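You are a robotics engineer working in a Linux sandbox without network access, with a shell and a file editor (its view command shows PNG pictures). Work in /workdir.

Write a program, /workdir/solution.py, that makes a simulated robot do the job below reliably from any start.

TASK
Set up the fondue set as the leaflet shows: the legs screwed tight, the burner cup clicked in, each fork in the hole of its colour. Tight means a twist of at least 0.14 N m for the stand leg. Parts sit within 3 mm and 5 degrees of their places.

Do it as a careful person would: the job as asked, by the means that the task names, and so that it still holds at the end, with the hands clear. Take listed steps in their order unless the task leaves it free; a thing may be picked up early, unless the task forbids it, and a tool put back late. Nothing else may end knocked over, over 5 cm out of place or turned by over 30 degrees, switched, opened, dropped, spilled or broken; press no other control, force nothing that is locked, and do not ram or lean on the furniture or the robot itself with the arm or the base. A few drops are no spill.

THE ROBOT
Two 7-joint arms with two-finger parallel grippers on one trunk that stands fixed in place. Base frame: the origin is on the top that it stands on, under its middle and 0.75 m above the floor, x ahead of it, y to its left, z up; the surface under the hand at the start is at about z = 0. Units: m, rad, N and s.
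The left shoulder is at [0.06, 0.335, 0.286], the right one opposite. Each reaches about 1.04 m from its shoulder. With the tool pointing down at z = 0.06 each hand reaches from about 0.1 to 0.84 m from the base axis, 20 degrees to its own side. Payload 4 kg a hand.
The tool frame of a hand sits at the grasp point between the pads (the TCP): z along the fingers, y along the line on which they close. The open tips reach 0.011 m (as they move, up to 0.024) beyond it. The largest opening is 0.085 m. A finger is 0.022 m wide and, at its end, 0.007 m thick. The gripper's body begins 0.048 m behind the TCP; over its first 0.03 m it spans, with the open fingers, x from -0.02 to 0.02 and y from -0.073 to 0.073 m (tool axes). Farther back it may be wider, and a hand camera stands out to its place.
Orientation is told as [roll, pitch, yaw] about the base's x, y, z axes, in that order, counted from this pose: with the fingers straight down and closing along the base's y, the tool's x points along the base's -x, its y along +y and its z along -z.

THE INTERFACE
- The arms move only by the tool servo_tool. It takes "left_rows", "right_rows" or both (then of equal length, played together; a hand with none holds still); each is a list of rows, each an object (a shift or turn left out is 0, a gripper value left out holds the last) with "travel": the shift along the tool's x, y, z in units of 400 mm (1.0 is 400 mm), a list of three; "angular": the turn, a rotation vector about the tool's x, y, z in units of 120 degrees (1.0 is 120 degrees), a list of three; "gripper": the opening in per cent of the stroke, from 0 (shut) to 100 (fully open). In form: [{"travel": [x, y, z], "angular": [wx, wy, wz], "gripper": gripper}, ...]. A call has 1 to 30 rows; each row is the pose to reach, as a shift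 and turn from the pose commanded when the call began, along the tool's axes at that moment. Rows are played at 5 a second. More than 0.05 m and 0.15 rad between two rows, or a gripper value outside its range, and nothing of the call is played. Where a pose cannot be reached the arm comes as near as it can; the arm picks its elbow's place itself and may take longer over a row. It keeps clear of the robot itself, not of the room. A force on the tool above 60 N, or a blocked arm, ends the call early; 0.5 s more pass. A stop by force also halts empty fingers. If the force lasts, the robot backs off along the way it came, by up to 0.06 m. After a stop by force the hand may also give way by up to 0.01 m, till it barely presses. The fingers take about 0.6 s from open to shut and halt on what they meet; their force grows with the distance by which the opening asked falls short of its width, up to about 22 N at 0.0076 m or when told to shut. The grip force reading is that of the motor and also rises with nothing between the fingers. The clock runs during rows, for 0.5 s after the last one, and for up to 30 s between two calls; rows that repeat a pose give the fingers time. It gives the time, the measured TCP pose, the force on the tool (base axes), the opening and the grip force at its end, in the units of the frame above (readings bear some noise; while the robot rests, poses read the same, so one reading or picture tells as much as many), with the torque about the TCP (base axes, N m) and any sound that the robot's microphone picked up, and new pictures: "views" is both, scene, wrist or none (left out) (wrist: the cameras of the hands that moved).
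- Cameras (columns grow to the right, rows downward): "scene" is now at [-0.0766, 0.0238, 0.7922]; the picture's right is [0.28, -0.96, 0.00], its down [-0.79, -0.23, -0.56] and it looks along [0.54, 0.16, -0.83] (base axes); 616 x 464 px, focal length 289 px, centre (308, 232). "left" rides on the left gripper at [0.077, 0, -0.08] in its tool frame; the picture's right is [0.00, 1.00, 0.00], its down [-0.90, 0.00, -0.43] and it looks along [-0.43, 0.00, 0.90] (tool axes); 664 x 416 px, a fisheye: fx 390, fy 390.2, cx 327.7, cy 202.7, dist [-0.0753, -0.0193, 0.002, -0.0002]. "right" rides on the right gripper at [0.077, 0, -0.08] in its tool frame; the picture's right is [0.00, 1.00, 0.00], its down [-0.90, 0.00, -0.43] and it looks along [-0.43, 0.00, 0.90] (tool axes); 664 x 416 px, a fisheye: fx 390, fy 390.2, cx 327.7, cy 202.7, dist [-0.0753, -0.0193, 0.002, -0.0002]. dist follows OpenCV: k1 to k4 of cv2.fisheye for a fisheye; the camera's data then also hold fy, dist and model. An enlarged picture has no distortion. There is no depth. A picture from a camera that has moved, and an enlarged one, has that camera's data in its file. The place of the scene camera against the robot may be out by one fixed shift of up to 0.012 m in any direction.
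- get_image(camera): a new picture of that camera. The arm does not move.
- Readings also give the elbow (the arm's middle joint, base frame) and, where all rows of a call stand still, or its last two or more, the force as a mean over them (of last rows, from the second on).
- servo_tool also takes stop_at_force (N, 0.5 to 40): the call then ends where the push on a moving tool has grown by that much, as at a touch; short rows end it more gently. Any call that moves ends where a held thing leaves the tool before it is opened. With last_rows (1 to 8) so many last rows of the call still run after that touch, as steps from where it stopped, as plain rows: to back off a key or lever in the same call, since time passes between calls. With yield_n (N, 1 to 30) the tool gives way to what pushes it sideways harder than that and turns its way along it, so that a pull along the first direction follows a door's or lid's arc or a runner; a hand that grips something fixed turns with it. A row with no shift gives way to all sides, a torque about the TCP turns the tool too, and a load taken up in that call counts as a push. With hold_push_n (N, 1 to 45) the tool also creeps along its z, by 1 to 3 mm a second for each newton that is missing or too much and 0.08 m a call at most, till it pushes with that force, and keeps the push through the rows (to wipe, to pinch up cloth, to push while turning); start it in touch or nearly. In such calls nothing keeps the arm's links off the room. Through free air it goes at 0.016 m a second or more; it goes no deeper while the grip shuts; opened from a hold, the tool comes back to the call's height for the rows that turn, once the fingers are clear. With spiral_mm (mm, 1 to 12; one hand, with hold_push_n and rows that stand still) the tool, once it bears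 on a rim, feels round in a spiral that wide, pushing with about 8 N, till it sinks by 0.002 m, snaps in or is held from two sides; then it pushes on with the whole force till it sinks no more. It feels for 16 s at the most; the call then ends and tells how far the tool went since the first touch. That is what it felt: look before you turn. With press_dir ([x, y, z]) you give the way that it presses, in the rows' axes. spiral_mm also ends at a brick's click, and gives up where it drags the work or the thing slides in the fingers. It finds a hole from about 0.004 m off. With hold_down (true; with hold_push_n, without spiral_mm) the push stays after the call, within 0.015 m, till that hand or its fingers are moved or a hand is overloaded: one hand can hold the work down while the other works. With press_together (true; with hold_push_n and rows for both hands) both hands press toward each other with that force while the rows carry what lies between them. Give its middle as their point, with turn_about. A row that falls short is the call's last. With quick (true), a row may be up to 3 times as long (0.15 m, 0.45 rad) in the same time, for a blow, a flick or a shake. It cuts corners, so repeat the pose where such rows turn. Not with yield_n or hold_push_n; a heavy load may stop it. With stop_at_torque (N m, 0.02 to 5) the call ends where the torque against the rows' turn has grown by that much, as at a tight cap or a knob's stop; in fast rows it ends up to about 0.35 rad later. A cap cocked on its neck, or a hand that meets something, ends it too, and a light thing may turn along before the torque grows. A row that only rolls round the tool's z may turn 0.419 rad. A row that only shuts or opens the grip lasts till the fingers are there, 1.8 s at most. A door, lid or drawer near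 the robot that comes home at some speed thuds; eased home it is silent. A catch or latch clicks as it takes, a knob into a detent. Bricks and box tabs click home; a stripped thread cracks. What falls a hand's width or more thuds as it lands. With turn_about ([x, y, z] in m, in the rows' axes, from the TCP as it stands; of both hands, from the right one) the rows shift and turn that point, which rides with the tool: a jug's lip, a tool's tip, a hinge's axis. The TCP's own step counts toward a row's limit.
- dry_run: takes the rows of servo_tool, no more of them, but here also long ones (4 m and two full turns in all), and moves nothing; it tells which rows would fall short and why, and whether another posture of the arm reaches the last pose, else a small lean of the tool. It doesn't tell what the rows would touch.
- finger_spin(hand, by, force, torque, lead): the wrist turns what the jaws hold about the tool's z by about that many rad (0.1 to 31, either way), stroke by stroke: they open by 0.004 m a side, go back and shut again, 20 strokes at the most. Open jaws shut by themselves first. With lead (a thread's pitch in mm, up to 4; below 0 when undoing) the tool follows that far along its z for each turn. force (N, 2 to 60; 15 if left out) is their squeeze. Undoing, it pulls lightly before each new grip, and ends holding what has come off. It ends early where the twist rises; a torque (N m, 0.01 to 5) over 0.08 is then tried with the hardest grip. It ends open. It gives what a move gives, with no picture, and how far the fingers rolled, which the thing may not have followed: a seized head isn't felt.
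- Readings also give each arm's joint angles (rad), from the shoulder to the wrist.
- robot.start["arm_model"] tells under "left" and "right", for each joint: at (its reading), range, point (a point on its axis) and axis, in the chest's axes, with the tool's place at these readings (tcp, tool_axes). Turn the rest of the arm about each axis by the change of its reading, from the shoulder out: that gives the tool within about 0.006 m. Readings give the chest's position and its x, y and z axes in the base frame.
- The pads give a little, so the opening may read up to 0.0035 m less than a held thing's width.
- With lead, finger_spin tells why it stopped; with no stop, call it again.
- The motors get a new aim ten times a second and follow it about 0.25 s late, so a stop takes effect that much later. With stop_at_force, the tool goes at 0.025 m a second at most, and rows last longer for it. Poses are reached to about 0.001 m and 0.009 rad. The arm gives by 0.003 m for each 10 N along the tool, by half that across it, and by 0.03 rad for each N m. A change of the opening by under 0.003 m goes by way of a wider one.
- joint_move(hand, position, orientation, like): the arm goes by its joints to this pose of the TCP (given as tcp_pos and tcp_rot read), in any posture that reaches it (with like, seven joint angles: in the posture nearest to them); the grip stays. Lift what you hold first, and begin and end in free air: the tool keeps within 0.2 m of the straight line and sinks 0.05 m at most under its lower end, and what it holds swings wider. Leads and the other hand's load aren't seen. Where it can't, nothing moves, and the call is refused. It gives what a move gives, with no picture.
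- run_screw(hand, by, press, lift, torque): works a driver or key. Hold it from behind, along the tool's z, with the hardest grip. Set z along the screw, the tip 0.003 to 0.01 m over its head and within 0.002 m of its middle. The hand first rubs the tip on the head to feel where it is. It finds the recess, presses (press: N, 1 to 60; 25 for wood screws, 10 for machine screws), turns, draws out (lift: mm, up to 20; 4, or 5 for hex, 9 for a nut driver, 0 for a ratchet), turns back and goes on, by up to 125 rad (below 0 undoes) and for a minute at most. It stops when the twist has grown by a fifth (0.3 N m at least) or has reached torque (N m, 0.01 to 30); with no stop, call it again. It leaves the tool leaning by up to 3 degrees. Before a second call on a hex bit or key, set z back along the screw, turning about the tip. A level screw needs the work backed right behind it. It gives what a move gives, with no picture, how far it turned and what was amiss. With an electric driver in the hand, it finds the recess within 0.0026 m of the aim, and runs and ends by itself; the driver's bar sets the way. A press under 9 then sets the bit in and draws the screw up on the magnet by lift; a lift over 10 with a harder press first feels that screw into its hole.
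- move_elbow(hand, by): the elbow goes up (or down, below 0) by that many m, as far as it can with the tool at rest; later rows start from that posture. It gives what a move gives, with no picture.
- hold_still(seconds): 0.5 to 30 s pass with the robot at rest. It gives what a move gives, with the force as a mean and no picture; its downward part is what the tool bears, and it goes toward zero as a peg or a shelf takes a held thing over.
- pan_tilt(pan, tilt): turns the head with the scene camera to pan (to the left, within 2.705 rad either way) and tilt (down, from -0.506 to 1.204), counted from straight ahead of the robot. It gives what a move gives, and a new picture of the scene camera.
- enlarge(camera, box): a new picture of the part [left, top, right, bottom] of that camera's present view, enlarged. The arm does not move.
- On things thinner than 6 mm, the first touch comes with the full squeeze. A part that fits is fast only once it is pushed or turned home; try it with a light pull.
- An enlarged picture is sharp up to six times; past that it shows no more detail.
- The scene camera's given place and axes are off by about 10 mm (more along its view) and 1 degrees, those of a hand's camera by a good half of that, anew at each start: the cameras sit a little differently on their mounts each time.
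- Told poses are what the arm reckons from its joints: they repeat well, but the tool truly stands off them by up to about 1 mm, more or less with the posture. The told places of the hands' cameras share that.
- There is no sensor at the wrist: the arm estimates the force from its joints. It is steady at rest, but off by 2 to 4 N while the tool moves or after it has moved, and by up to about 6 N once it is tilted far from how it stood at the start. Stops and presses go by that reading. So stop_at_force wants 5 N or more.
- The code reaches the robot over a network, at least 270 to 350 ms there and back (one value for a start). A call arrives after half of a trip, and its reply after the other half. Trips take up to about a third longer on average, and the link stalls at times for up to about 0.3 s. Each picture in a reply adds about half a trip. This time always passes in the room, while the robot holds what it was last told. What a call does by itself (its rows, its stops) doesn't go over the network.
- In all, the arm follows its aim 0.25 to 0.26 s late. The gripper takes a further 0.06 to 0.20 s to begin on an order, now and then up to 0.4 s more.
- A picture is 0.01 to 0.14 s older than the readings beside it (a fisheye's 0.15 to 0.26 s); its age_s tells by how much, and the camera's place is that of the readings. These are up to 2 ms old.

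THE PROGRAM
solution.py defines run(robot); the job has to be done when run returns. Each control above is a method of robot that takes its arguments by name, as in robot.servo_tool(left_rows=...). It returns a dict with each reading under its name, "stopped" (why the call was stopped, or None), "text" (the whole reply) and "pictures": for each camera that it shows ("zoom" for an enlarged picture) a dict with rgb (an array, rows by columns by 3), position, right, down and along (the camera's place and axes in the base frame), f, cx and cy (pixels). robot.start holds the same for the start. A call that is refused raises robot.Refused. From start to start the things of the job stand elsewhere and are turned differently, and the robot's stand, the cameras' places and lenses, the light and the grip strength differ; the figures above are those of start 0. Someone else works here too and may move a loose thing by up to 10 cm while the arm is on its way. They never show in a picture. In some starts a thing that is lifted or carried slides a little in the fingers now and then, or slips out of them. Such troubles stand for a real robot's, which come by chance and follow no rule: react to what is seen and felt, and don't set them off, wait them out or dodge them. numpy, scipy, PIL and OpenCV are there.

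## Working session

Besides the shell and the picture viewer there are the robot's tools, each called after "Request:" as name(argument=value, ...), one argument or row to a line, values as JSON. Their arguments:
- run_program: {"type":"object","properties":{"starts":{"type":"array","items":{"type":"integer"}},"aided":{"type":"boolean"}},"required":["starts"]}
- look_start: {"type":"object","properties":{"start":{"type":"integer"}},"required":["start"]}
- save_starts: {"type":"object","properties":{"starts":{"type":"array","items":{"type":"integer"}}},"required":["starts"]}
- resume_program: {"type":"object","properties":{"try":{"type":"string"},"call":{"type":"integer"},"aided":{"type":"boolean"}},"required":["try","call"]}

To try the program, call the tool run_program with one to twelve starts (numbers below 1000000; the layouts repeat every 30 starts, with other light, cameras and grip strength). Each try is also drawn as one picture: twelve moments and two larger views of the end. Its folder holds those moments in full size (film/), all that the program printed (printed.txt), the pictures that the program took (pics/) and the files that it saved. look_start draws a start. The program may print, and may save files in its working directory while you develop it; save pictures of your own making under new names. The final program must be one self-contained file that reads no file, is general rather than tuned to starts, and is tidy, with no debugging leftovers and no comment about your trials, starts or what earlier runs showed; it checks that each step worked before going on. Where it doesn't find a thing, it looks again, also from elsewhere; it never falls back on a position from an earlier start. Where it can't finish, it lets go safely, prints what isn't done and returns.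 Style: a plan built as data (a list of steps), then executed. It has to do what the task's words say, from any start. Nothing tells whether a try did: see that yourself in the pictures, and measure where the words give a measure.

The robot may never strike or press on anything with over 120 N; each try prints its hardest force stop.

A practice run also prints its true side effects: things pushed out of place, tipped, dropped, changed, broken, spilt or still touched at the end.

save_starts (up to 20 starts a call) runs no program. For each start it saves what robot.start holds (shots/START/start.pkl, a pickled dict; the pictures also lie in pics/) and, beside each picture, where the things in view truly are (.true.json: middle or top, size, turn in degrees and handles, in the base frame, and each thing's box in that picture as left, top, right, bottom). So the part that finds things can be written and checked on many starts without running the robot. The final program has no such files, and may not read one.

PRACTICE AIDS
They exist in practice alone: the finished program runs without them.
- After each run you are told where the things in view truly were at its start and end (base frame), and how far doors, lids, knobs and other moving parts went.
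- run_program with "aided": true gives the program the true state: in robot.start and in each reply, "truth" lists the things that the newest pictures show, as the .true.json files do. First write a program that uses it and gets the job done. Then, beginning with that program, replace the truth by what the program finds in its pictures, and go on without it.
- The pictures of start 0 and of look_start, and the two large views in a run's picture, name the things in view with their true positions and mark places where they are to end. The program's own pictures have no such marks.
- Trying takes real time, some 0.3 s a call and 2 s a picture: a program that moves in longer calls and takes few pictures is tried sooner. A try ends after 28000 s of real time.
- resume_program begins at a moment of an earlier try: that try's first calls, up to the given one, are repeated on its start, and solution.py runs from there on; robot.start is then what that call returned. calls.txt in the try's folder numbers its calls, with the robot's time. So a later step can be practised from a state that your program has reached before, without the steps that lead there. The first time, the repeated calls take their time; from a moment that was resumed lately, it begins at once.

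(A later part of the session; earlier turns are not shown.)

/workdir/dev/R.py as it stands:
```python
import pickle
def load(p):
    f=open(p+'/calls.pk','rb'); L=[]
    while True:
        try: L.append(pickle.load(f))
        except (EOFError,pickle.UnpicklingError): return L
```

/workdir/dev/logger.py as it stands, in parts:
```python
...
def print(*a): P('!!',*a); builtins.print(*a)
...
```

```bash
cd /workdir/dev; cat > t_nip3.py <<'E'
import sys,numpy as np
from R import load
np.set_printoptions(precision=1,suppress=True,linewidth=220)
d='/workdir/runs/'+sys.argv[1]; L=load(d); C={r[0]:r for r in L[1:]}
ns=[int(l.split()[1][1:]) for l in open(d+'/out.txt') if l.split()[:1]==['nip']]
for k in map(int,sys.argv[2:]):
  n=ns[k]
  for m in range(n-7,n+3):
    r=C[m]; k=r[2]; R=r[3]; h='left' if 'left_rows' in k or k.get('hand')=='left' or k.get('camera')=='left' else 'right'
    if r[1]=='enlarge': continue
    rows=k.get(h+'_rows',[{}]); p=np.array(R[h+'_tcp_pos'])
    tr=sorted([(np.linalg.norm(p[:2]-t['centre'][:2]),(np.array(t['centre'][:2])*1e3).tolist()) for t in R.get('truth') or [] if t['name']=='stand leg'])
    print(m,r[1][:5],h[0],len(rows),'G' if 'gripper' in rows[-1] else ' ',R['clock'],p*1e3,np.degrees(R[h+'_tcp_rot']),'F',np.array(R[h+'_wrist_force']),'o%.1f'%(R[h+'_opening']*1e3),tr and tr[0][1],np.array(R[h+'_joint angles']))
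  print()
E
python3 t_nip3.py 025_start26 0 3;  python3 t_nip3.py 025_start23 5
```

```text
83 servo l 1 G 269.5 [312.4  32.6  44.7] [  -0.5  -40.1 -127.5] F [ 0.3  0.4 -2.3] o25.5 [307.0, 25.0] [ 0.3  0.8 -0.1  2.  -0.9  0.8 -0.5]
84 servo l 2   270.7 [314.   32.2  44.7] [  -0.9  -40.1 -136.5] F [ 1.4 -0.1 -2.1] o25.5 [307.0, 26.0] [ 0.3  0.8 -0.1  1.9 -0.7  0.9 -0.5]
85 servo l 2   272.0 [313.6  30.1  44.6] [  -0.1  -40.2 -147.4] F [-0.2  3.9 -1.4] o26.0 [307.0, 26.0] [ 0.4  0.9 -0.1  1.8 -0.6  1.  -0.5]
86 servo l 2   273.2 [313.6  28.6  44.8] [  -0.3  -40.2 -157.3] F [-1.8  4.4 -0.2] o25.3 [307.0, 25.0] [ 0.4  0.9 -0.1  1.7 -0.5  1.1 -0.5]
87 servo l 2   274.4 [315.3  27.4  44.9] [  -1.   -40.1 -165.9] F [-2.9  5.  -0.6] o23.9 [307.0, 25.0] [ 0.5  0.9 -0.1  1.6 -0.4  1.2 -0.5]
88 servo l 2   275.7 [316.8  26.1  44.6] [  -0.9  -40.1 -175.3] F [-2.2  7.6  2.3] o25.3 [307.0, 25.0] [ 0.5  1.  -0.1  1.5 -0.3  1.3 -0.5]
89 servo l 1 G 277.3 [316.7  26.1  44.7] [  -1.   -40.1 -175.3] F [-0.7  0.2 -1.9] o39.6 [307.0, 25.0] [ 0.5  1.  -0.1  1.5 -0.3  1.3 -0.5]
90 servo l 9   280.0 [314.4  30.1  44.5] [   0.2  -40.3 -128.3] F [-0.3  0.3 -1.4] o39.6 [307.0, 25.0] [ 0.3  0.8 -0.1  2.  -0.9  0.8 -0.5]
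91 servo l 1 G 281.4 [312.1  31.4  44.5] [  -0.1  -40.4 -128.3] F [-2.7  2.4 -0.7] o24.8 [307.0, 25.0] [ 0.3  0.8 -0.1  2.  -0.9  0.8 -0.5]
92 servo l 2   282.6 [313.9  28.8  44.4] [   0.   -40.7 -137.4] F [-4.4  3.7 -0.1] o25.5 [309.0, 24.0] [ 0.3  0.8 -0.1  1.9 -0.7  0.9 -0.5]

170 servo r 1 G 515.3 [421.4  86.9  44.6] [  0.5 -30.  -32.2] F [-2.7 -0.2  4.8] o25.5 [427.0, 84.0] [1.1 0.9 0.  1.5 0.7 0.9 1. ]
171 servo r 2   516.7 [422.8  87.2  44.2] [  0.6 -29.6 -42. ] F [-1.5 -2.2  6.1] o24.4 [427.0, 84.0] [1.1 1.  0.  1.4 0.6 1.  0.9]
172 servo r 2   517.9 [423.2  88.3  44.2] [  0.3 -30.1 -50.8] F [-3.3 -3.6  7.5] o24.8 [427.0, 84.0] [1.1 1.  0.  1.3 0.5 1.2 0.9]
173 servo r 2   519.2 [424.2  88.   44.2] [  0.4 -29.9 -61.2] F [-2.  -5.  10.8] o25.5 [427.0, 84.0] [1.1 1.1 0.  1.1 0.4 1.3 0.8]
174 servo r 2   520.4 [425.6  86.5  44.2] [  0.4 -29.9 -71.6] F [-5.6 -9.9 15. ] o26.0 [427.0, 84.0] [1.1 1.1 0.1 1.  0.3 1.4 0.7]
175 servo r 2   521.6 [427.1  94.1  44.2] [  0.7 -29.3 -81.1] F [-2.8 -5.6 13.3] o25.3 [427.0, 93.0] [1.1 1.2 0.1 0.9 0.3 1.5 0.6]
176 servo r 1 G 523.2 [427.  94.  44.] [  0.5 -29.4 -81.1] F [-1.2 -3.5  2.2] o39.6 [427.0, 93.0] [1.1 1.2 0.1 0.9 0.3 1.5 0.6]
177 servo r 9   525.8 [422.1  89.4  42.8] [  1.9 -30.2 -32.8] F [-0.9  0.9  7.8] o40.5 [427.0, 93.0] [1.1 0.9 0.  1.5 0.7 0.9 1. ]
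178 servo r 11   529.0 [366.9 117.9 145.9] [  1.6 -30.1 -32.5] F [-0.1 -0.9  1.6] o39.6 [425.0, 93.0] [ 1.2  0.8 -0.   1.4  0.6  1.2  1. ]
179 servo r 1 G 531.3 [367.1 117.8 145.7] [  1.6 -30.1 -32.5] F [-1.6 -1.9  2.4] o39.6 [425.0, 93.0] [ 1.2  0.8 -0.   1.4  0.6  1.2  1. ]

261 servo l 1 G 800.7 [359.9 108.8  45.4] [  -0.1  -29.7 -119.7] F [ 0.9  0.  -0.6] o24.8 [356.0, 102.0] [ 0.1  0.7 -0.1  2.1 -0.7  0.7 -0.6]
262 servo l 2   801.9 [361.4 108.9  45.2] [  -0.4  -29.7 -129.1] F [ 2.7 -1.6 -0.5] o25.1 [356.0, 103.0] [ 0.2  0.7 -0.1  2.  -0.6  0.8 -0.6]
263 servo l 2   803.1 [362.6 108.2  45.3] [   0.3  -29.9 -140.1] F [ 2.8 -0.3 -0.7] o26.1 [356.0, 103.0] [ 0.2  0.8 -0.1  1.9 -0.5  0.9 -0.6]
264 servo l 2   804.4 [362.5 106.3  45.3] [   0.1  -29.9 -149.6] F [ 6.1 -1.8  1.5] o25.7 [356.0, 103.0] [ 0.3  0.8 -0.1  1.8 -0.4  0.9 -0.6]
265 servo l 2   805.6 [362.4 104.8  45.5] [   0.   -29.8 -159.1] F [ 2.7 -2.   1.5] o24.8 [355.0, 103.0] [ 0.3  0.8 -0.1  1.7 -0.3  1.  -0.5]
266 servo l 2   806.8 [363.4 103.9  45.5] [  -0.1  -30.1 -168.5] F [ 2.8 -1.9  2.6] o24.4 [355.0, 103.0] [ 0.3  0.8 -0.1  1.7 -0.2  1.1 -0.5]
267 servo l 1 G 808.6 [363.4 103.9  45.5] [  -0.2  -30.1 -168.4] F [-0.1  2.5  1.3] o39.9 [355.0, 103.0] [ 0.3  0.8 -0.1  1.7 -0.2  1.1 -0.5]
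268 servo l 9   811.2 [356.8 110.6  43.9] [  -0.5  -30.  -120.5] F [ 0.7  0.  -0.7] o39.9 [355.0, 103.0] [ 0.1  0.7 -0.1  2.1 -0.7  0.7 -0.6]
269 servo l 1 G 812.6 [359.2 109.8  44.9] [   0.   -30.1 -120.7] F [ 2.8 -3.1  0.6] o24.1 [355.0, 103.0] [ 0.1  0.7 -0.1  2.1 -0.7  0.7 -0.6]
270 servo l 2   814.4 [361.3 110.4  44.9] [  -0.2  -29.7 -129.8] F [ 6.8 -3.8  1.8] o25.1 [354.0, 103.0] [ 0.2  0.7 -0.1  2.  -0.6  0.8 -0.6]
```

```bash
cd /workdir; for d in runs/024_* runs/025_*; do echo -n "${d#runs/0}: "; sed -n '/== put the pot on/,/== put the crock/p' $d/out.txt | grep -a "pinpoint\|in_hand\|sits\|choose_carry" | sed -E 's/.*choose_carry #[0-9]+ (.).*tilt ([0-9.]+).*/\1 t\2/; s/^ *(.)[a-z_]+ #.* lean ([0-9.\/]+) yaw ([0-9.\/-]+).*/\1 \3(\2)/' | tr '\n' ' '; echo; done | cut -c1-200; sed -n '/^HANDLE/,/^CROCK/p' src/b_parts.py
```

```text
24_start0: l t0.08 p 85.7/86.0(0.0/0) i 109.8/110.0(1.8/2) i 110.4/110.0(0.1/0) s 110.2/110.0(0.1/0) 
24_start11: r t0.08 p 84.2/84.0(0.0/0) i 109.9/110.0(1.0/1) i 110.3/110.0(0.4/0) s 110.2/110.0(0.1/0) 
24_start12: l t0.08 p 89.6/90.0(0.0/0) i 110.2/110.0(0.9/1) i 110.2/110.0(0.2/0) s 109.4/110.0(0.1/0) 
24_start13: r t0.08 p 92.4/95.0(0.0/0) r t0.08 l t0.08 p 94.6/95.0(0.0/0) i 110.0/110.0(0.6/1) i 110.0/110.0(0.3/0) s 110.0/110.0(0.0/0) 
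24_start14: l t0.08 p -166.4/-167.0(0.0/0) i 109.4/109.0(1.4/2) i 109.9/110.0(0.3/0) s 109.8/110.0(0.2/0) 
24_start15: r t0.08 p 83.9/84.0(0.0/0) i 111.3/112.0(0.6/1) i 110.3/110.0(0.2/1) s 110.7/111.0(0.5/0) 
24_start16: r t0.08 p 83.6/84.0(0.0/0) i 110.1/110.0(0.8/1) i 110.1/110.0(0.3/0) s 110.0/110.0(0.0/0) 
24_start17: l t0.08 p 148.1/148.0(0.0/0) i 110.6/109.0(0.9/1) i 110.0/108.0(0.2/0) s 108.7/108.0(0.1/0) 
24_start18: l t0.08 p 5.8/6.0(0.0/0) i 113.2/110.0(2.3/2) i 109.9/107.0(0.1/0) s 106.4/107.0(0.1/0) s 106.6/107.0(0.1/0) s 106.4/107.0(0.1/0) l t0.08 p 106.9/107.0(0.1/0) i 109.7/108.0(0.4/0) i 110.1/
24_start19: l t0.08 p 82.7/83.0(0.0/0) i 109.3/109.0(1.2/1) i 110.3/110.0(0.4/0) s 110.2/110.0(0.1/0) 
24_start25: l t0.08 p 88.5/89.0(0.0/0) i 109.6/110.0(1.0/1) i 110.2/111.0(0.2/0) s 110.6/111.0(0.0/0) 
24_start4: l t0.08 p 122.4/122.0(0.0/0) i 109.4/109.0(1.4/1) i 109.6/109.0(0.3/0) s 39.9/109.0(0.1/0) s 108.8/109.0(0.1/0) 
25_start12: r t0.08 p 90.4/90.0(0.0/0) i 109.7/109.0(1.6/2) i 110.2/110.0(0.2/0) s 108.8/109.0(0.1/0) 
25_start20: l t0.08 p 102.1/102.0(0.0/0) i 110.0/110.0(1.3/2) i 111.0/111.0(0.3/0) s 109.9/110.0(0.1/0) s 110.7/110.0(0.1/0) 
25_start21: l t0.08 p 82.7/83.0(0.0/0) i 111.5/111.0(0.7/1) i 110.4/110.0(0.4/0) i 110.2/110.0(0.2/0) s 110.6/111.0(0.0/0) 
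25_start22: l t0.08 l t0.08 p 90.5/90.0(0.0/0) i 110.6/108.0(1.8/2) i 110.3/108.0(0.0/0) s 106.7/107.0(0.3/0) 
25_start23: l t0.08 p 92.0/93.0(0.0/0) i 109.8/111.0(1.3/1) i 111.4/112.0(1.2/1) s 110.3/111.0(0.2/0) 
25_start24: l t0.08 p 66.6/67.0(0.0/0) i 112.0/112.0(1.3/2) i 110.4/110.0(0.1/0) s 110.3/110.0(0.2/0) 
25_start26: l t0.08 p 97.7/98.0(0.0/0) i 109.6/110.0(0.5/1) i 110.0/110.0(0.3/0) s 110.0/110.0(0.1/0) 
25_start27: l t0.08 p 107.4/107.0(0.0/0) i 109.3/109.0(1.1/1) i 109.7/110.0(0.1/0) s 109.9/110.0(0.2/0) 
25_start28: l t0.08 p 96.9/97.0(0.0/0) i 108.6/109.0(1.2/1) i 109.6/110.0(0.3/0) s 109.0/109.0(0.0/0) 
25_start29: l t0.08 p 68.3/69.0(0.0/0) i 109.2/109.0(0.7/1) i 109.1/109.0(0.3/0) s 108.9/109.0(0.2/0) 
25_start3: r t0.08 p 80.7/82.0(0.0/0) i 109.8/111.0(1.1/1) i 108.8/109.0(0.3/0) s 108.7/109.0(0.1/0) 
25_start6: r t0.08 p 83.8/84.0(0.0/0) i 111.1/111.0(0.9/1) i 110.0/110.0(0.3/0) s 110.0/110.0(0.2/0) 
HANDLE = tuple(Paint(METAL, np.array([(x, y, 0.05) for x in (0.078, 0.089, 0.1, 0.111) for y in across]), wanted)
               for across, wanted in (((-0.008, 0, 0.008), True), ((-0.014, 0.014), False)))
POT = Kind(
    "pot",
    [tube(0.052, 0.056, 0.012, 0.061, flare=0.08), tube(0, 0.052, 0.009, 0.013), tube(0, 0.042, 0, 0.012),
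     box((0.058, 0.122), (-0.0095, 0.0095), (0.0422, 0.0565))],
    turned((42, 9), (54.2, 13), (58, 61), (53.9, 61), (53.5, 56)) + bar((0.072, 0.115), (-0.0095, 0.0095), (0.0422, 0.0565)),
    [upright(Paint("red", dots(49, 20, 55)), Paint("red", dots(80, 36), False), HANDLE[0])],
    Hold(0.004, 0.04, 0.02, 0.0553, 0.08), depth=0.008, period=2 * math.pi,
    marks=Marks([turn(Z, angle - math.pi) for angle in around(600)], HANDLE, 1.0))
CROCK = Kind(
```

```bash
cd /workdir; ls; ls src dev; wc -l src/*; cat dev/mk.sh; cat dev/ed.py
```

```text
__pycache__
dev
pics
runs
shots
solution.py
src
start0
v
dev:
C.py
R.py
S.py
V.py
build.sh
c1.py
cam3.pkl
e1.py
e2.py
e3.py
e4.py
e5.py
e6.py
ed.py
f1.py
g1.py
g2.py
g3.py
g4.py
g5.py
g6.py
g7.py
h1.py
h2.py
h3.py
h4.py
h5.py
h6.py
h7.py
h8.py
kin0.py
lay.py
lib0.py
lib1.py
logger.py
m1.py
m2.py
m3.pkl
m3.py
m4.py
mk.sh
mock.py
model3.py
ortho.py
q006.pkl
sh.py
sheet.py
t1.py
t2.py
t3.py
t3_nip.py
t3b.py
t3c.py
t3n.py
t4.py
t5.py
t6.py
t_cup.py
t_gam.py
t_legs.py
t_low.py
t_mv.py
t_nip.py
t_nip2.py
t_nip3.py
t_nipall.py
t_pot.py
t_rep1.py
t_rep2.py
t_rep3.py
t_rep4.py
t_rep5.py
t_sp.py
t_sw.py
t_tb.py
t_tb2.py
t_tb3.py
tfork.py
tpot.py
tri.py
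tune.py
vis0.py
x1.py
x2.py

src:
a2_outline.py
a_base.py
b_parts.py
c_vision.py
d_hand.py
e_plan.py
f_bench.py
g_job.py
h_run.py
   109 src/a2_outline.py
   284 src/a_base.py
   237 src/b_parts.py
   279 src/c_vision.py
   190 src/d_hand.py
   164 src/e_plan.py
   242 src/f_bench.py
   538 src/g_job.py
    34 src/h_run.py
  2077 total
#!/bin/bash
/workdir/dev/build.sh a_base a2_outline b_parts c_vision d_hand e_plan f_bench g_job "$@" h_run
def sub(f,a,b,n=1):
    f='/workdir/src/'+f; s=open(f).read(); assert s.count(a)>=1,(f,a)
    if n==1: assert s.count(a)==1,(f,a,s.count(a))
    open(f,'w').write(s.replace(a,b))
def cut(f,a,b,new):
    "replace from the start of a up to (not including) b"
    f='/workdir/src/'+f; s=open(f).read(); assert s.count(a)==1,(f,a,s.count(a)); i=s.index(a); j=s.index(b,i+1) if b else len(s)
    open(f,'w').write(s[:i]+new+s[j:])
A,O,B,C,D,E,F,G,H='a_base.py a2_outline.py b_parts.py c_vision.py d_hand.py e_plan.py f_bench.py g_job.py h_run.py'.split()
```

```bash
cd /workdir; cat src/g_job.py
```

```text
# ------------------------------------------------------------------------------ the job

@dataclass
class Step:
    action: Callable
    text: str
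    part: str = None
    kind: Kind = None
    place: np.ndarray = None    # in the board's frame; for a fork, from its hole


@dataclass
class Load:
    """A part in a hand, and its pose in the tool's axes."""
    hand: Hand
    part: Part
    held: np.ndarray


THREAD_PITCH, THREAD_LENGTH = 0.001, 0.004
NIP_GRIP = 27       # N; so gripped, a leg's foot prises the fingers apart at 0.3 to 0.5 N m, which spares the thread
FULL_SQUEEZE = 0.0076   # how far the opening asked falls short of a thing's width at the hardest grip
TOUCH, KNOCK = 7, 12    # N; the forces that end a move that is meant to touch, and one that is not
SURVEY = [(0.47, 0.38), (0.16, 0.4), (0.16, 0.12)]     # x, and y out from the board's middle


class Job:
    def __init__(self, robot, plan):
        self.link = Link(robot)
        self.hands = [Hand(self.link, name) for name in ("left", "right")]
        self.head = Lens(self.link, "scene", camera_pose(robot.start["pictures"]["scene"]), [0.01, 0.01, 0.02] + [0.012] * 3)
        self.steps = [step for step in plan if step.part]
        self.parts = {step.part: Part(step.part, step.kind) for step in self.steps}
        self.bench = Bench(list(self.parts.values()))
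        self.parked = {hand: resting(hand, Obstacles([MAST])) for hand in self.hands}
        self.load, self.banned, self.rolled = None, [], 0.0

    # -- getting about

    def other(self, hand):
        return self.hands[hand is self.hands[0]]

    def solids(self, hand, *without, planning=True):
        """What is in a hand's way; for planning, the other arm is taken to be parked."""
        other = self.other(hand)
        arm = other.solids(self.parked[other].posture if planning else other.posture)
        return self.bench.solids(*without) + self.bench.room + [MAST] + arm

    def obstacles(self, hand, *without):
        return Obstacles(self.solids(hand, *without))

    def travel(self, choice):
        hand, load = choice.hand, self.load
        balls, without = gripper_balls(hand.opening), []
        if load and load.hand is hand:
            balls, without = np.vstack([balls, carried(load.held, load.part.kind.balls())]), [load.part]
        if np.abs(hand.posture - choice.posture).max() < 0.25 and apart(hand.pose, choice.waiting)[0] < 0.02:
            hand.go(choice.waiting)
        else:
            hand.travel(choice.waiting, choice.posture, balls, Obstacles(self.solids(hand, *without, planning=False) + [SLAB]))

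    def park(self, hand):
        if np.linalg.norm(hand.pose[:3, 3] - self.parked[hand].tool[:3, 3]) > 0.02:
            self.parked[hand] = resting(hand, Obstacles(self.bench.room + [MAST]))
            self.travel(self.parked[hand])

    def bring(self, choice):
        self.park(self.other(choice.hand))
        self.travel(choice)

    def view(self, hands, target, distance, seen_from):
        """A picture of the table round a point, from a side from which it has not been seen."""
        choices = [best_view(hand, target, distance, self.solids(hand), seen_from) for hand in hands]
        choice = min(filter(None, choices), key=lambda choice: choice.cost, default=None)
        if choice is None:
            return None
        self.bring(choice)
        seen_from.append(choice.tool)
        return choice.hand.look_wide()

    # -- finding things

    def find_board(self):
        """Find the board with the head's camera; if need be, move the arms away and turn the head."""
        data = self.link.robot.start["pictures"]["scene"]
        for pan in (0.0, 0.35, -0.35, None):
            if self.bench.find_board(Picture(data, self.head, camera_pose(data))):
                return
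            if pan is None:
                raise Setback("the board and the leaflet were not found")
            for hand in self.hands:
                self.park(hand)
            data = self.link.call("pan_tilt", pan=pan, tilt=0.95)["pictures"]["scene"]

    def survey(self, step):
        """Find the board, fit the hands' cameras to it, and look the table over for the parts."""
        self.find_board()
        pictures = []
        for hand, side in zip(self.hands, (1, -1)):
            hand.grip(0.05)
            seen_from, fits = [], 0
            while fits < 2:
                if len(seen_from) == 5:
                    raise Setback(f"the {hand.name} camera does not show the board clearly")
                picture = self.view([hand], apply(self.bench.board.pose, [0, -0.04, 0.02]), 0.24, seen_from)
                if picture is None:
                    raise Setback(f"the {hand.name} hand cannot get over the board")
                if self.bench.calibrate(pictures + [picture]):
                    pictures.append(picture)
                    fits += 1
            hand.grip(STROKE)
            for picture in pictures[-2:]:
                self.bench.search(picture, self.unsure())
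            for target in self.lookouts(side):
                if picture := self.unsure() and self.view([hand], target, 0.33, []):
                    self.bench.search(picture, self.unsure())
        seen_from, holder = [], apply(self.bench.board.pose, np.mean(HOLES, axis=0) + HOLDER_TOP * Z)
        while not self.bench.read_holes(pictures):
            pictures.append(len(seen_from) < 3 and self.view(self.hands, holder, 0.13, seen_from))
            if not pictures[-1]:
                raise Setback("the colours of the holes cannot be made out")
        for part in self.bench.parts:
            if part.pose is None:
                part.lost_at = self.bench.board.pose[:3, 3]
        self.find_lost()

    def unsure(self):
        return [part for part in self.bench.parts if part.sure < 0.75]

    def lookouts(self, side):
        return [np.array([x, self.bench.board.pose[1, 3] - 0.04 + side * y, 0]) for x, y in SURVEY]

    def find_lost(self):
        """Look for each part whose place is not known: where it last was, then everywhere."""
        seen_from = {}
        for distance in (0.28, 0.33, 0.2):
            targets = [part.lost_at for part in self.bench.parts if part.pose is None] * 2
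            targets += [apply(self.bench.board.pose, [0, -0.04, 0]), *self.lookouts(1), *self.lookouts(-1)]
            for target in targets:
                lost = [part for part in self.bench.parts if part.pose is None]
                if not lost:
                    return
                if picture := self.view(self.hands, target, distance, seen_from.setdefault(tuple(target), [])):
                    self.bench.search(picture, lost)
        for part in self.bench.parts:
            if part.pose is None:
                raise Hopeless(f"the {part.name} was not found")

    def check_board(self):
        """Look at the board from above, in case that it has been moved."""
        seen_from = []
        for distance in (0.26, 0.3, 0.34):
            picture = self.view(self.hands, apply(self.bench.board.pose, [0, -0.04, 0.04]), distance, seen_from)
            if picture and self.bench.track_board([picture]) is not None:
                return
        raise Hopeless("the board was not found again")

    # -- taking hold

    def choose_carry(self, part, goals):
        """The best grasp by either hand; of parts that are alike, the handiest one is taken."""
        best, handiest = None, part
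        for twin in self.bench.parts:
            if twin.kind is part.kind and not twin.fitted:
                for hand in sorted(self.hands, key=lambda hand: np.linalg.norm(hand.pose[:3, 3] - twin.middle())):
                    choice = best_carry(hand, twin, goals, self.obstacles(hand, twin), self.banned, best.cost if best else 20)
                    if choice:
                        best, handiest = choice, twin
        part.pose, handiest.pose = handiest.pose, part.pose
        return best

    def reach(self, part, hold, choose):
        """Bring open fingers round a part, by the grasp that choose() gives. Returns the hand."""
        for _ in range(6):
            self.find_lost()
            choice = choose()
            if choice is None:
                self.banned.clear()
                raise Awkward(f"no way was found to take hold of the {part.name}")
            hand, planned = choice.hand, part.pose
            hand.grip(hold.width + hold.slack)
            self.bring(choice)
            if part.fitted:
                self.bench.track_board([hand.look_wide()])
            else:
                self.bench.review(hand.look_wide(), part)
            if any(other.pose is None for other in self.bench.parts):
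                continue
            part.pose = part.kind.turned_like(part.pose, planned)
            grasp = inverse(planned) @ choice.tool
            distance, angle = apart(part.pose, planned)
            if distance > 0.01 or angle > 0.1:
                continue
            if not pick_choices(hand, part, hold, part.pose @ grasp, self.obstacles(hand, part)):
                continue
            points = apply(inverse(grasp), part.kind.balls()[:, :3])
            clear = fingertip(hold.width) - points[np.abs(points[:, 0]) < 0.02, 2].min() + 0.01
            hand.go(part.pose @ grasp @ shift(z=-clear), 0.015)
            if not self.bench.pinpoint(hand.look(carried(part.pose, part.kind.balls())[:, :3]), part) and not part.fitted:
                hand.go(choice.waiting)
                continue
            tool = part.pose @ grasp
            hand.go(tool @ shift(z=-clear))
            if not hand.ease(tool, 9):
                self.banned.append((hand, tool))
                raise Setback(f"the fingers met something on their way to the {part.name}")
            hand.steady(tool)
            return hand
        raise Setback(f"the {part.name} does not stay where it is seen")

    def clasp(self, part, hold, choose):
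        """Close the fingers on a part. Returns the hand."""
        hand = self.reach(part, hold, choose)
        tool = hand.pose
        hand.grip(0)
        if abs(hand.opening - hold.width) > 0.003:
            self.banned.append((hand, tool))
            if hand.opening < hold.width / 2:
                part.lose()
            hand.grip(hold.width + hold.slack)
            raise Setback(f"the fingers did not close on the {part.name}")
        return hand

    def take(self, part, goals):
        """Take hold of a part so that it can be brought to one of the poses that goals() gives."""
        hand = self.clasp(part, part.kind.hold, lambda: self.choose_carry(part, goals()))
        self.load = Load(hand, part, inverse(hand.pose) @ part.pose)
        return hand

    def pick(self, part, goals):
        """Take hold of a part and lift it."""
        hand = self.take(part, goals)
        tool, rise = hand.pose, rise_from(part.kind, part.pose)
        if part.kind in FORKS:
            self.bench.spent += part.solids()[len(part.kind.solids):]
        part.pose = None
        came = hand.ease(raised(tool, 0.015), KNOCK)
        self.check_hold()
        if not came:
            self.let_go()
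            raise Setback(f"the {part.name} does not come up")
        hand.go(raised(tool, rise), 0.015)
        self.check_hold()

    def check_hold(self):
        if self.load.hand.opening < self.load.part.kind.hold.width / 2:
            raise Setback(f"the {self.load.part.name} has slipped from the fingers")

    # -- putting down

    def look_in_hand(self, points=()):
        """Measure the held part anew. Returns the pictures, which also show the given points."""
        load = self.load
        hand, part = load.hand, load.part
        self.check_hold()
        pictures = [hand.look_wide(), hand.look(np.vstack([apply(hand.pose @ load.held, part.kind.balls()[:, :3]), *points]))]
        held = self.bench.in_hand(pictures, part, load.held)
        if held is None:
            raise Setback(f"the {part.name} is not seen in the fingers as it was taken")
        load.held = held
        for picture in pictures:
            picture.fingers += [solid.at(hand.pose @ held) for solid in part.kind.solids]
        return pictures

    def aim(self, place):
        """Look at the held part and the board together. Returns the tool pose that seats the part."""
        load = self.load
        kind, seat = load.part.kind, self.bench.board.pose @ place
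        near = np.linalg.norm((load.hand.pose @ load.held - seat)[:3, 3]) < kind.depth + 0.02
        for _ in range(2):
            board = self.bench.track_board(self.look_in_hand(apply(seat, dots(15, 1000 * kind.depth)) if near else []))
            if board is not None:
                return kind.turned_like(board @ place, load.hand.pose @ load.held) @ inverse(load.held)
            self.link.call("hold_still", seconds=0.5)
        raise Setback("the board is not where it was")

    def carry_over(self, place):
        """Bring the held part over its place. Returns the tool pose that seats it."""
        load = self.load
        hand, kind = load.hand, load.part.kind
        for _ in range(4):
            choice = best_place(hand, kind, load.held, kind.turns(self.bench.board.pose @ place), self.obstacles(hand))
            if choice is None:
                raise Setback(f"the {load.part.name} cannot be put in as it is held")
            self.bring(choice)
            tool = self.aim(place)
            distance, angle = apart(tool, choice.tool)
            if distance < 0.006 and angle < 0.08:
                return tool
        raise Setback(f"the {load.part.name} keeps moving in the fingers")

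    def lower(self, tool, step=0.002):
        """Lower the held part till it touches. Returns how far over the given pose the tool then is."""
        hand = self.load.hand
        hand.slide(raised(hand.pose, tool[2, 3] - hand.pose[2, 3] - 0.01), step, stop_at_force=TOUCH)
        return hand.pose[2, 3] - tool[2, 3]

    def insert(self, place):
        """Put the held part into its place; if it lands on the rim, look again, or feel for the place."""
        hand, kind = self.load.hand, self.load.part.kind
        tool, hover = self.carry_over(place), kind.depth + 0.008
        step = 0.002 if kind.depth < 0.03 else 0.004
        for attempt in range(4):
            for _ in range(3):
                if not hand.ease(raised(tool, hover), KNOCK):
                    raise Setback(f"the {self.load.part.name} met something over its place")
                before, tool = tool, self.aim(place)
                if apart(tool, before)[0] < 0.0015:
                    break
            hand.steady(raised(tool, hover))
            short = self.lower(tool, step)
            if short > kind.play and (attempt or kind in FORKS):
                hand.rows([{}] * 5, hold_push_n=8, spiral_mm=4, press_dir=(-hand.pose[2, :3]).tolist())
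                short = self.lower(tool, step)
            self.check_hold()
            if short < kind.play or not hand.ease(raised(hand.pose, hover - short), KNOCK):
                return
        raise Setback(f"the {self.load.part.name} does not go into its place")

    def let_go(self):
        """Open the fingers a little and draw them away from the part that they held."""
        load, self.load = self.load, None
        hand, hold = load.hand, load.part.kind.hold
        load.part.pose, load.part.sure = hand.pose @ load.held, 0.0
        hand.grip(hold.width + min(hold.slack, 0.012))
        hand.go(backed(hand.pose), 0.012)
        return hand

    def confirm(self, hand, part, place, leeway=0.003):
        """Make sure that a part sits in its place; if it does not seem to, look from other sides too."""
        points, seen_from = carried(part.pose, part.kind.balls())[:, :3], [hand.pose]
        picture = hand.look_wide()
        while picture and not self.bench.sits([picture, hand.look(points)], part, place, leeway):
            picture = len(seen_from) < 3 and self.view([hand], points.mean(0), 0.17, seen_from)
        if not part.fitted:
            if not part.sure:
                part.lose()
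            raise Setback(f"the {part.name} does not sit in its place")

    def free_places(self, kind):
        """For each free spot of the table, the handiest first, the poses in which a part may rest there."""
        bench, rest = self.bench, kind.rests[-1 if kind in FORKS else 0].pose
        spots = apply(bench.board.pose, [-0.07, -0.04, 0]) + lattice(0.04, 0.2 * X, 0.5 * Y)
        size = np.linalg.norm(apply(rest, kind.balls()[:, :3])[:, :2], axis=1).max()
        gaps = Obstacles(bench.solids() + bench.room + bench.spent).gaps(np.c_[spots + 0.01 * Z, np.full(len(spots), size)], 0.08)
        reaches = np.min([np.linalg.norm(spots[:, :2] - hand.arm.shoulder[:2], axis=1) for hand in self.hands], axis=0)
        costs = 2 * np.abs(reaches - 0.38) + 0.3 * np.linalg.norm(spots - bench.board.pose[:3, 3], axis=1) - 5 * gaps
        return [[shift(*spots[k]) @ turn(Z, yaw) @ rest for yaw in around(12)] for k in np.argsort(costs)[:60] if gaps[k] > 0.01]

    def set_aside(self):
        """Put the held part down on a free spot of the table."""
        load = self.load
        hand, kind = load.hand, load.part.kind
        for goals in self.free_places(kind):
            if choice := best_place(hand, kind, load.held, goals, self.obstacles(hand)):
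                self.bring(choice)
                hand.go(raised(choice.tool, 0.05))
                self.lower(raised(choice.tool, -0.004), 0.003)
                self.let_go()
                load.part.pose = min(goals, key=lambda goal: apart(goal, choice.tool @ load.held)[1])
                load.part.lost_at = load.part.middle() * [1, 1, 0]
                return
        raise Hopeless(f"there is no free spot for the {load.part.name}")

    # -- the steps' actions

    def place(self, step):
        return shift(*self.bench.holes.get(step.kind, np.zeros(3))) @ step.place

    def put(self, part, place):
        """Bring a part to a place on the board, and keep hold of it."""
        def goals():
            return part.kind.turns(self.bench.board.pose @ place)

        part.fitted = False
        try:
            self.pick(part, goals)
        except Awkward:
            self.pick(part, lambda: sum(self.free_places(part.kind)[:24:4], []))
            self.set_aside()
            self.pick(part, goals)
        self.insert(place)

    def fit(self, step):
        """Put a part into its place."""
        part = self.parts[step.part]
        self.put(part, step.place)
        self.confirm(self.let_go(), part, step.place)

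    def plant(self, step):
        """Put a fork into its hole. One that hangs in the hole is not drawn out, as its tines would catch."""
        part, place = self.parts[step.part], self.place(step)
        if part.pose is not None and lean(part.pose) < 0.3:
            hand = self.take(part, lambda: [part.pose])
            self.lower(raised(hand.pose, place[2, 3] - part.pose[2, 3]))
        else:
            self.put(part, place)
        self.confirm(self.let_go(), part, place, 0.005)

    def click(self, step):
        """Put a part in and press it till it clicks."""
        part = self.parts[step.part]
        self.link.heard.clear()
        self.put(part, step.place)
        hand = self.load.hand
        for force in (15, 30):
            if "snap" not in self.link.heard:
                hand.rows([{}] * 8, hold_push_n=force, press_dir=(-hand.pose[2, :3]).tolist())
        clicked = "snap" in self.link.heard
        self.confirm(self.let_go(), part, step.place)
        if not clicked:
            raise Setback(f"the {part.name} did not click")

    def stand(self, step):
        """Stand a leg on its stud."""
        part, place = self.parts[step.part], raised(step.place, THREAD_LENGTH)
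        self.put(part, place)
        self.confirm(self.let_go(), part, place, 0.005)
        self.rolled = 0.0

    def on_stud(self, step):
        """Whether a step's leg stands on its stud, screwed down or not."""
        self.find_lost()
        part = self.parts[step.part]
        part.fitted = apart(part.pose, self.bench.board.pose @ step.place)[0] < 0.008 and lean(part.pose) < 0.2
        return part.fitted

    def cheapest_grasp(self, best, part):
        return cheapest([best(hand, part, self.obstacles(hand, part)) for hand in self.hands])

    def screw(self, step):
        """Spin a leg down its thread, till the twist rises or it has had more than all its turns."""
        part, turns = self.parts[step.part], 2 * math.pi * THREAD_LENGTH / THREAD_PITCH
        if not self.on_stud(step):
            self.stand(step)
        hand = self.clasp(part, part.kind.hold, lambda: self.cheapest_grasp(best_spin, part))
        for _ in range(8):
            reply = self.link.call("finger_spin", hand=hand.name, by=float(np.clip(turns + 6 - self.rolled, 3, 31)),
                                   force=22, torque=0.2, lead=1000 * THREAD_PITCH)
            self.rolled += reply["fingers rolled"]
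            if self.rolled > turns + (-1 if reply["stopped"] else 5):
                break
        hand.go(backed(hand.pose), 0.012)
        self.rolled = min(self.rolled, turns) - 2 * math.pi     # a repeated step gives it one more turn at least
        self.confirm(hand, part, step.place)

    def nip(self, hand, part, squeeze):
        """Grip a leg's foot and swing round it. True if the leg stood fast, and so prised the fingers apart."""
        tool = hand.pose
        hand.grip(FOOT.width - squeeze)
        openings = [hand.opening]
        for pose in swung(part, tool):
            hand.slide(pose)
            openings.append(hand.opening)
        hand.grip(FOOT.width + FOOT.slack)
        hand.go(tool)
        return (openings - np.minimum.accumulate(openings)).max() > 0.0007

    def tighten(self, step):
        """Turn a leg by its foot, on whose flats the fingers act as a spanner, till it has stood fast twice."""
        part = self.parts[step.part]
        if not self.on_stud(step):
            self.screw(step)
        hand = self.clasp(part, FOOT, lambda: self.cheapest_grasp(best_nip, part))
        squeeze, fast = FULL_SQUEEZE * NIP_GRIP / float(hand.reading("grasp_force")), 0
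        hand.grip(FOOT.width + FOOT.slack)
        for _ in range(5):
            if fast < 2:
                fast += self.nip(hand, part, squeeze)
        hand.go(backed(hand.pose), 0.012)
        self.confirm(hand, part, step.place)
        if fast < 2:
            raise Setback(f"the {part.name} did not come tight")

    def inspect(self, step):
        """Look the set over from several sides, and put back what has left its place."""
        doubtful, seen_from = [done for done in self.steps if done.kind in (LID, *FORKS)], []
        while doubtful and len(seen_from) < 4:
            picture = self.view(self.hands, apply(self.bench.board.pose, [0, -0.09, 0.15]), 0.17, seen_from)
            if picture is None:
                break
            doubtful = [done for done in doubtful
                        if not self.bench.sits([picture], self.parts[done.part], self.place(done), 0.005)]
        for done in doubtful:
            print(f"The {done.part} has left its place.")
            self.do(done)

    def withdraw(self, step=None):
        """Clear both hands away."""
        for hand in self.hands:
            self.park(hand)

    # -- when something has gone wrong

    def recover(self):
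        """Get back to empty hands in free air."""
        if load := self.load:
            hand, part = load.hand, load.part
            hand.grip(0)
            pose = hand.pose @ load.held
            if hand.opening < part.kind.hold.width / 2:
                part.pose, self.load = pose, None
                part.lose()
            elif hand.ease(raised(hand.pose, max(rise_from(part.kind, pose), 0)), KNOCK):
                self.set_aside()
            else:
                self.let_go()
        for hand in self.hands:
            gap = self.obstacles(hand).gaps(carried(hand.pose, gripper_balls(hand.opening))).min()
            if hand.pose[2, 3] < TRAVEL_HEIGHT + 0.02 or gap < 0.015:
                hand.ease(backed(hand.pose), 15)

    def do(self, step):
        """Carry a step out; after a setback, begin it anew."""
        for attempt in range(6):
            try:
                if attempt:
                    self.recover()
                    if attempt > 1 and self.bench.holes:
                        self.check_board()
                step.action(self, step)
                self.banned.clear()
                return
            except Setback as setback:
                print(f"Setback ({step.text}): {setback}.")
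        raise Hopeless("it failed too often")

    def give_up(self):
        """Put down what is held, on a free spot or else right where it is, and clear the hands away."""
        with suppress(Setback, Hopeless):
            self.recover()
        with suppress(Setback):
            if self.load:
                self.lower(shift(), 0.004)
                self.let_go()
            self.withdraw()
```

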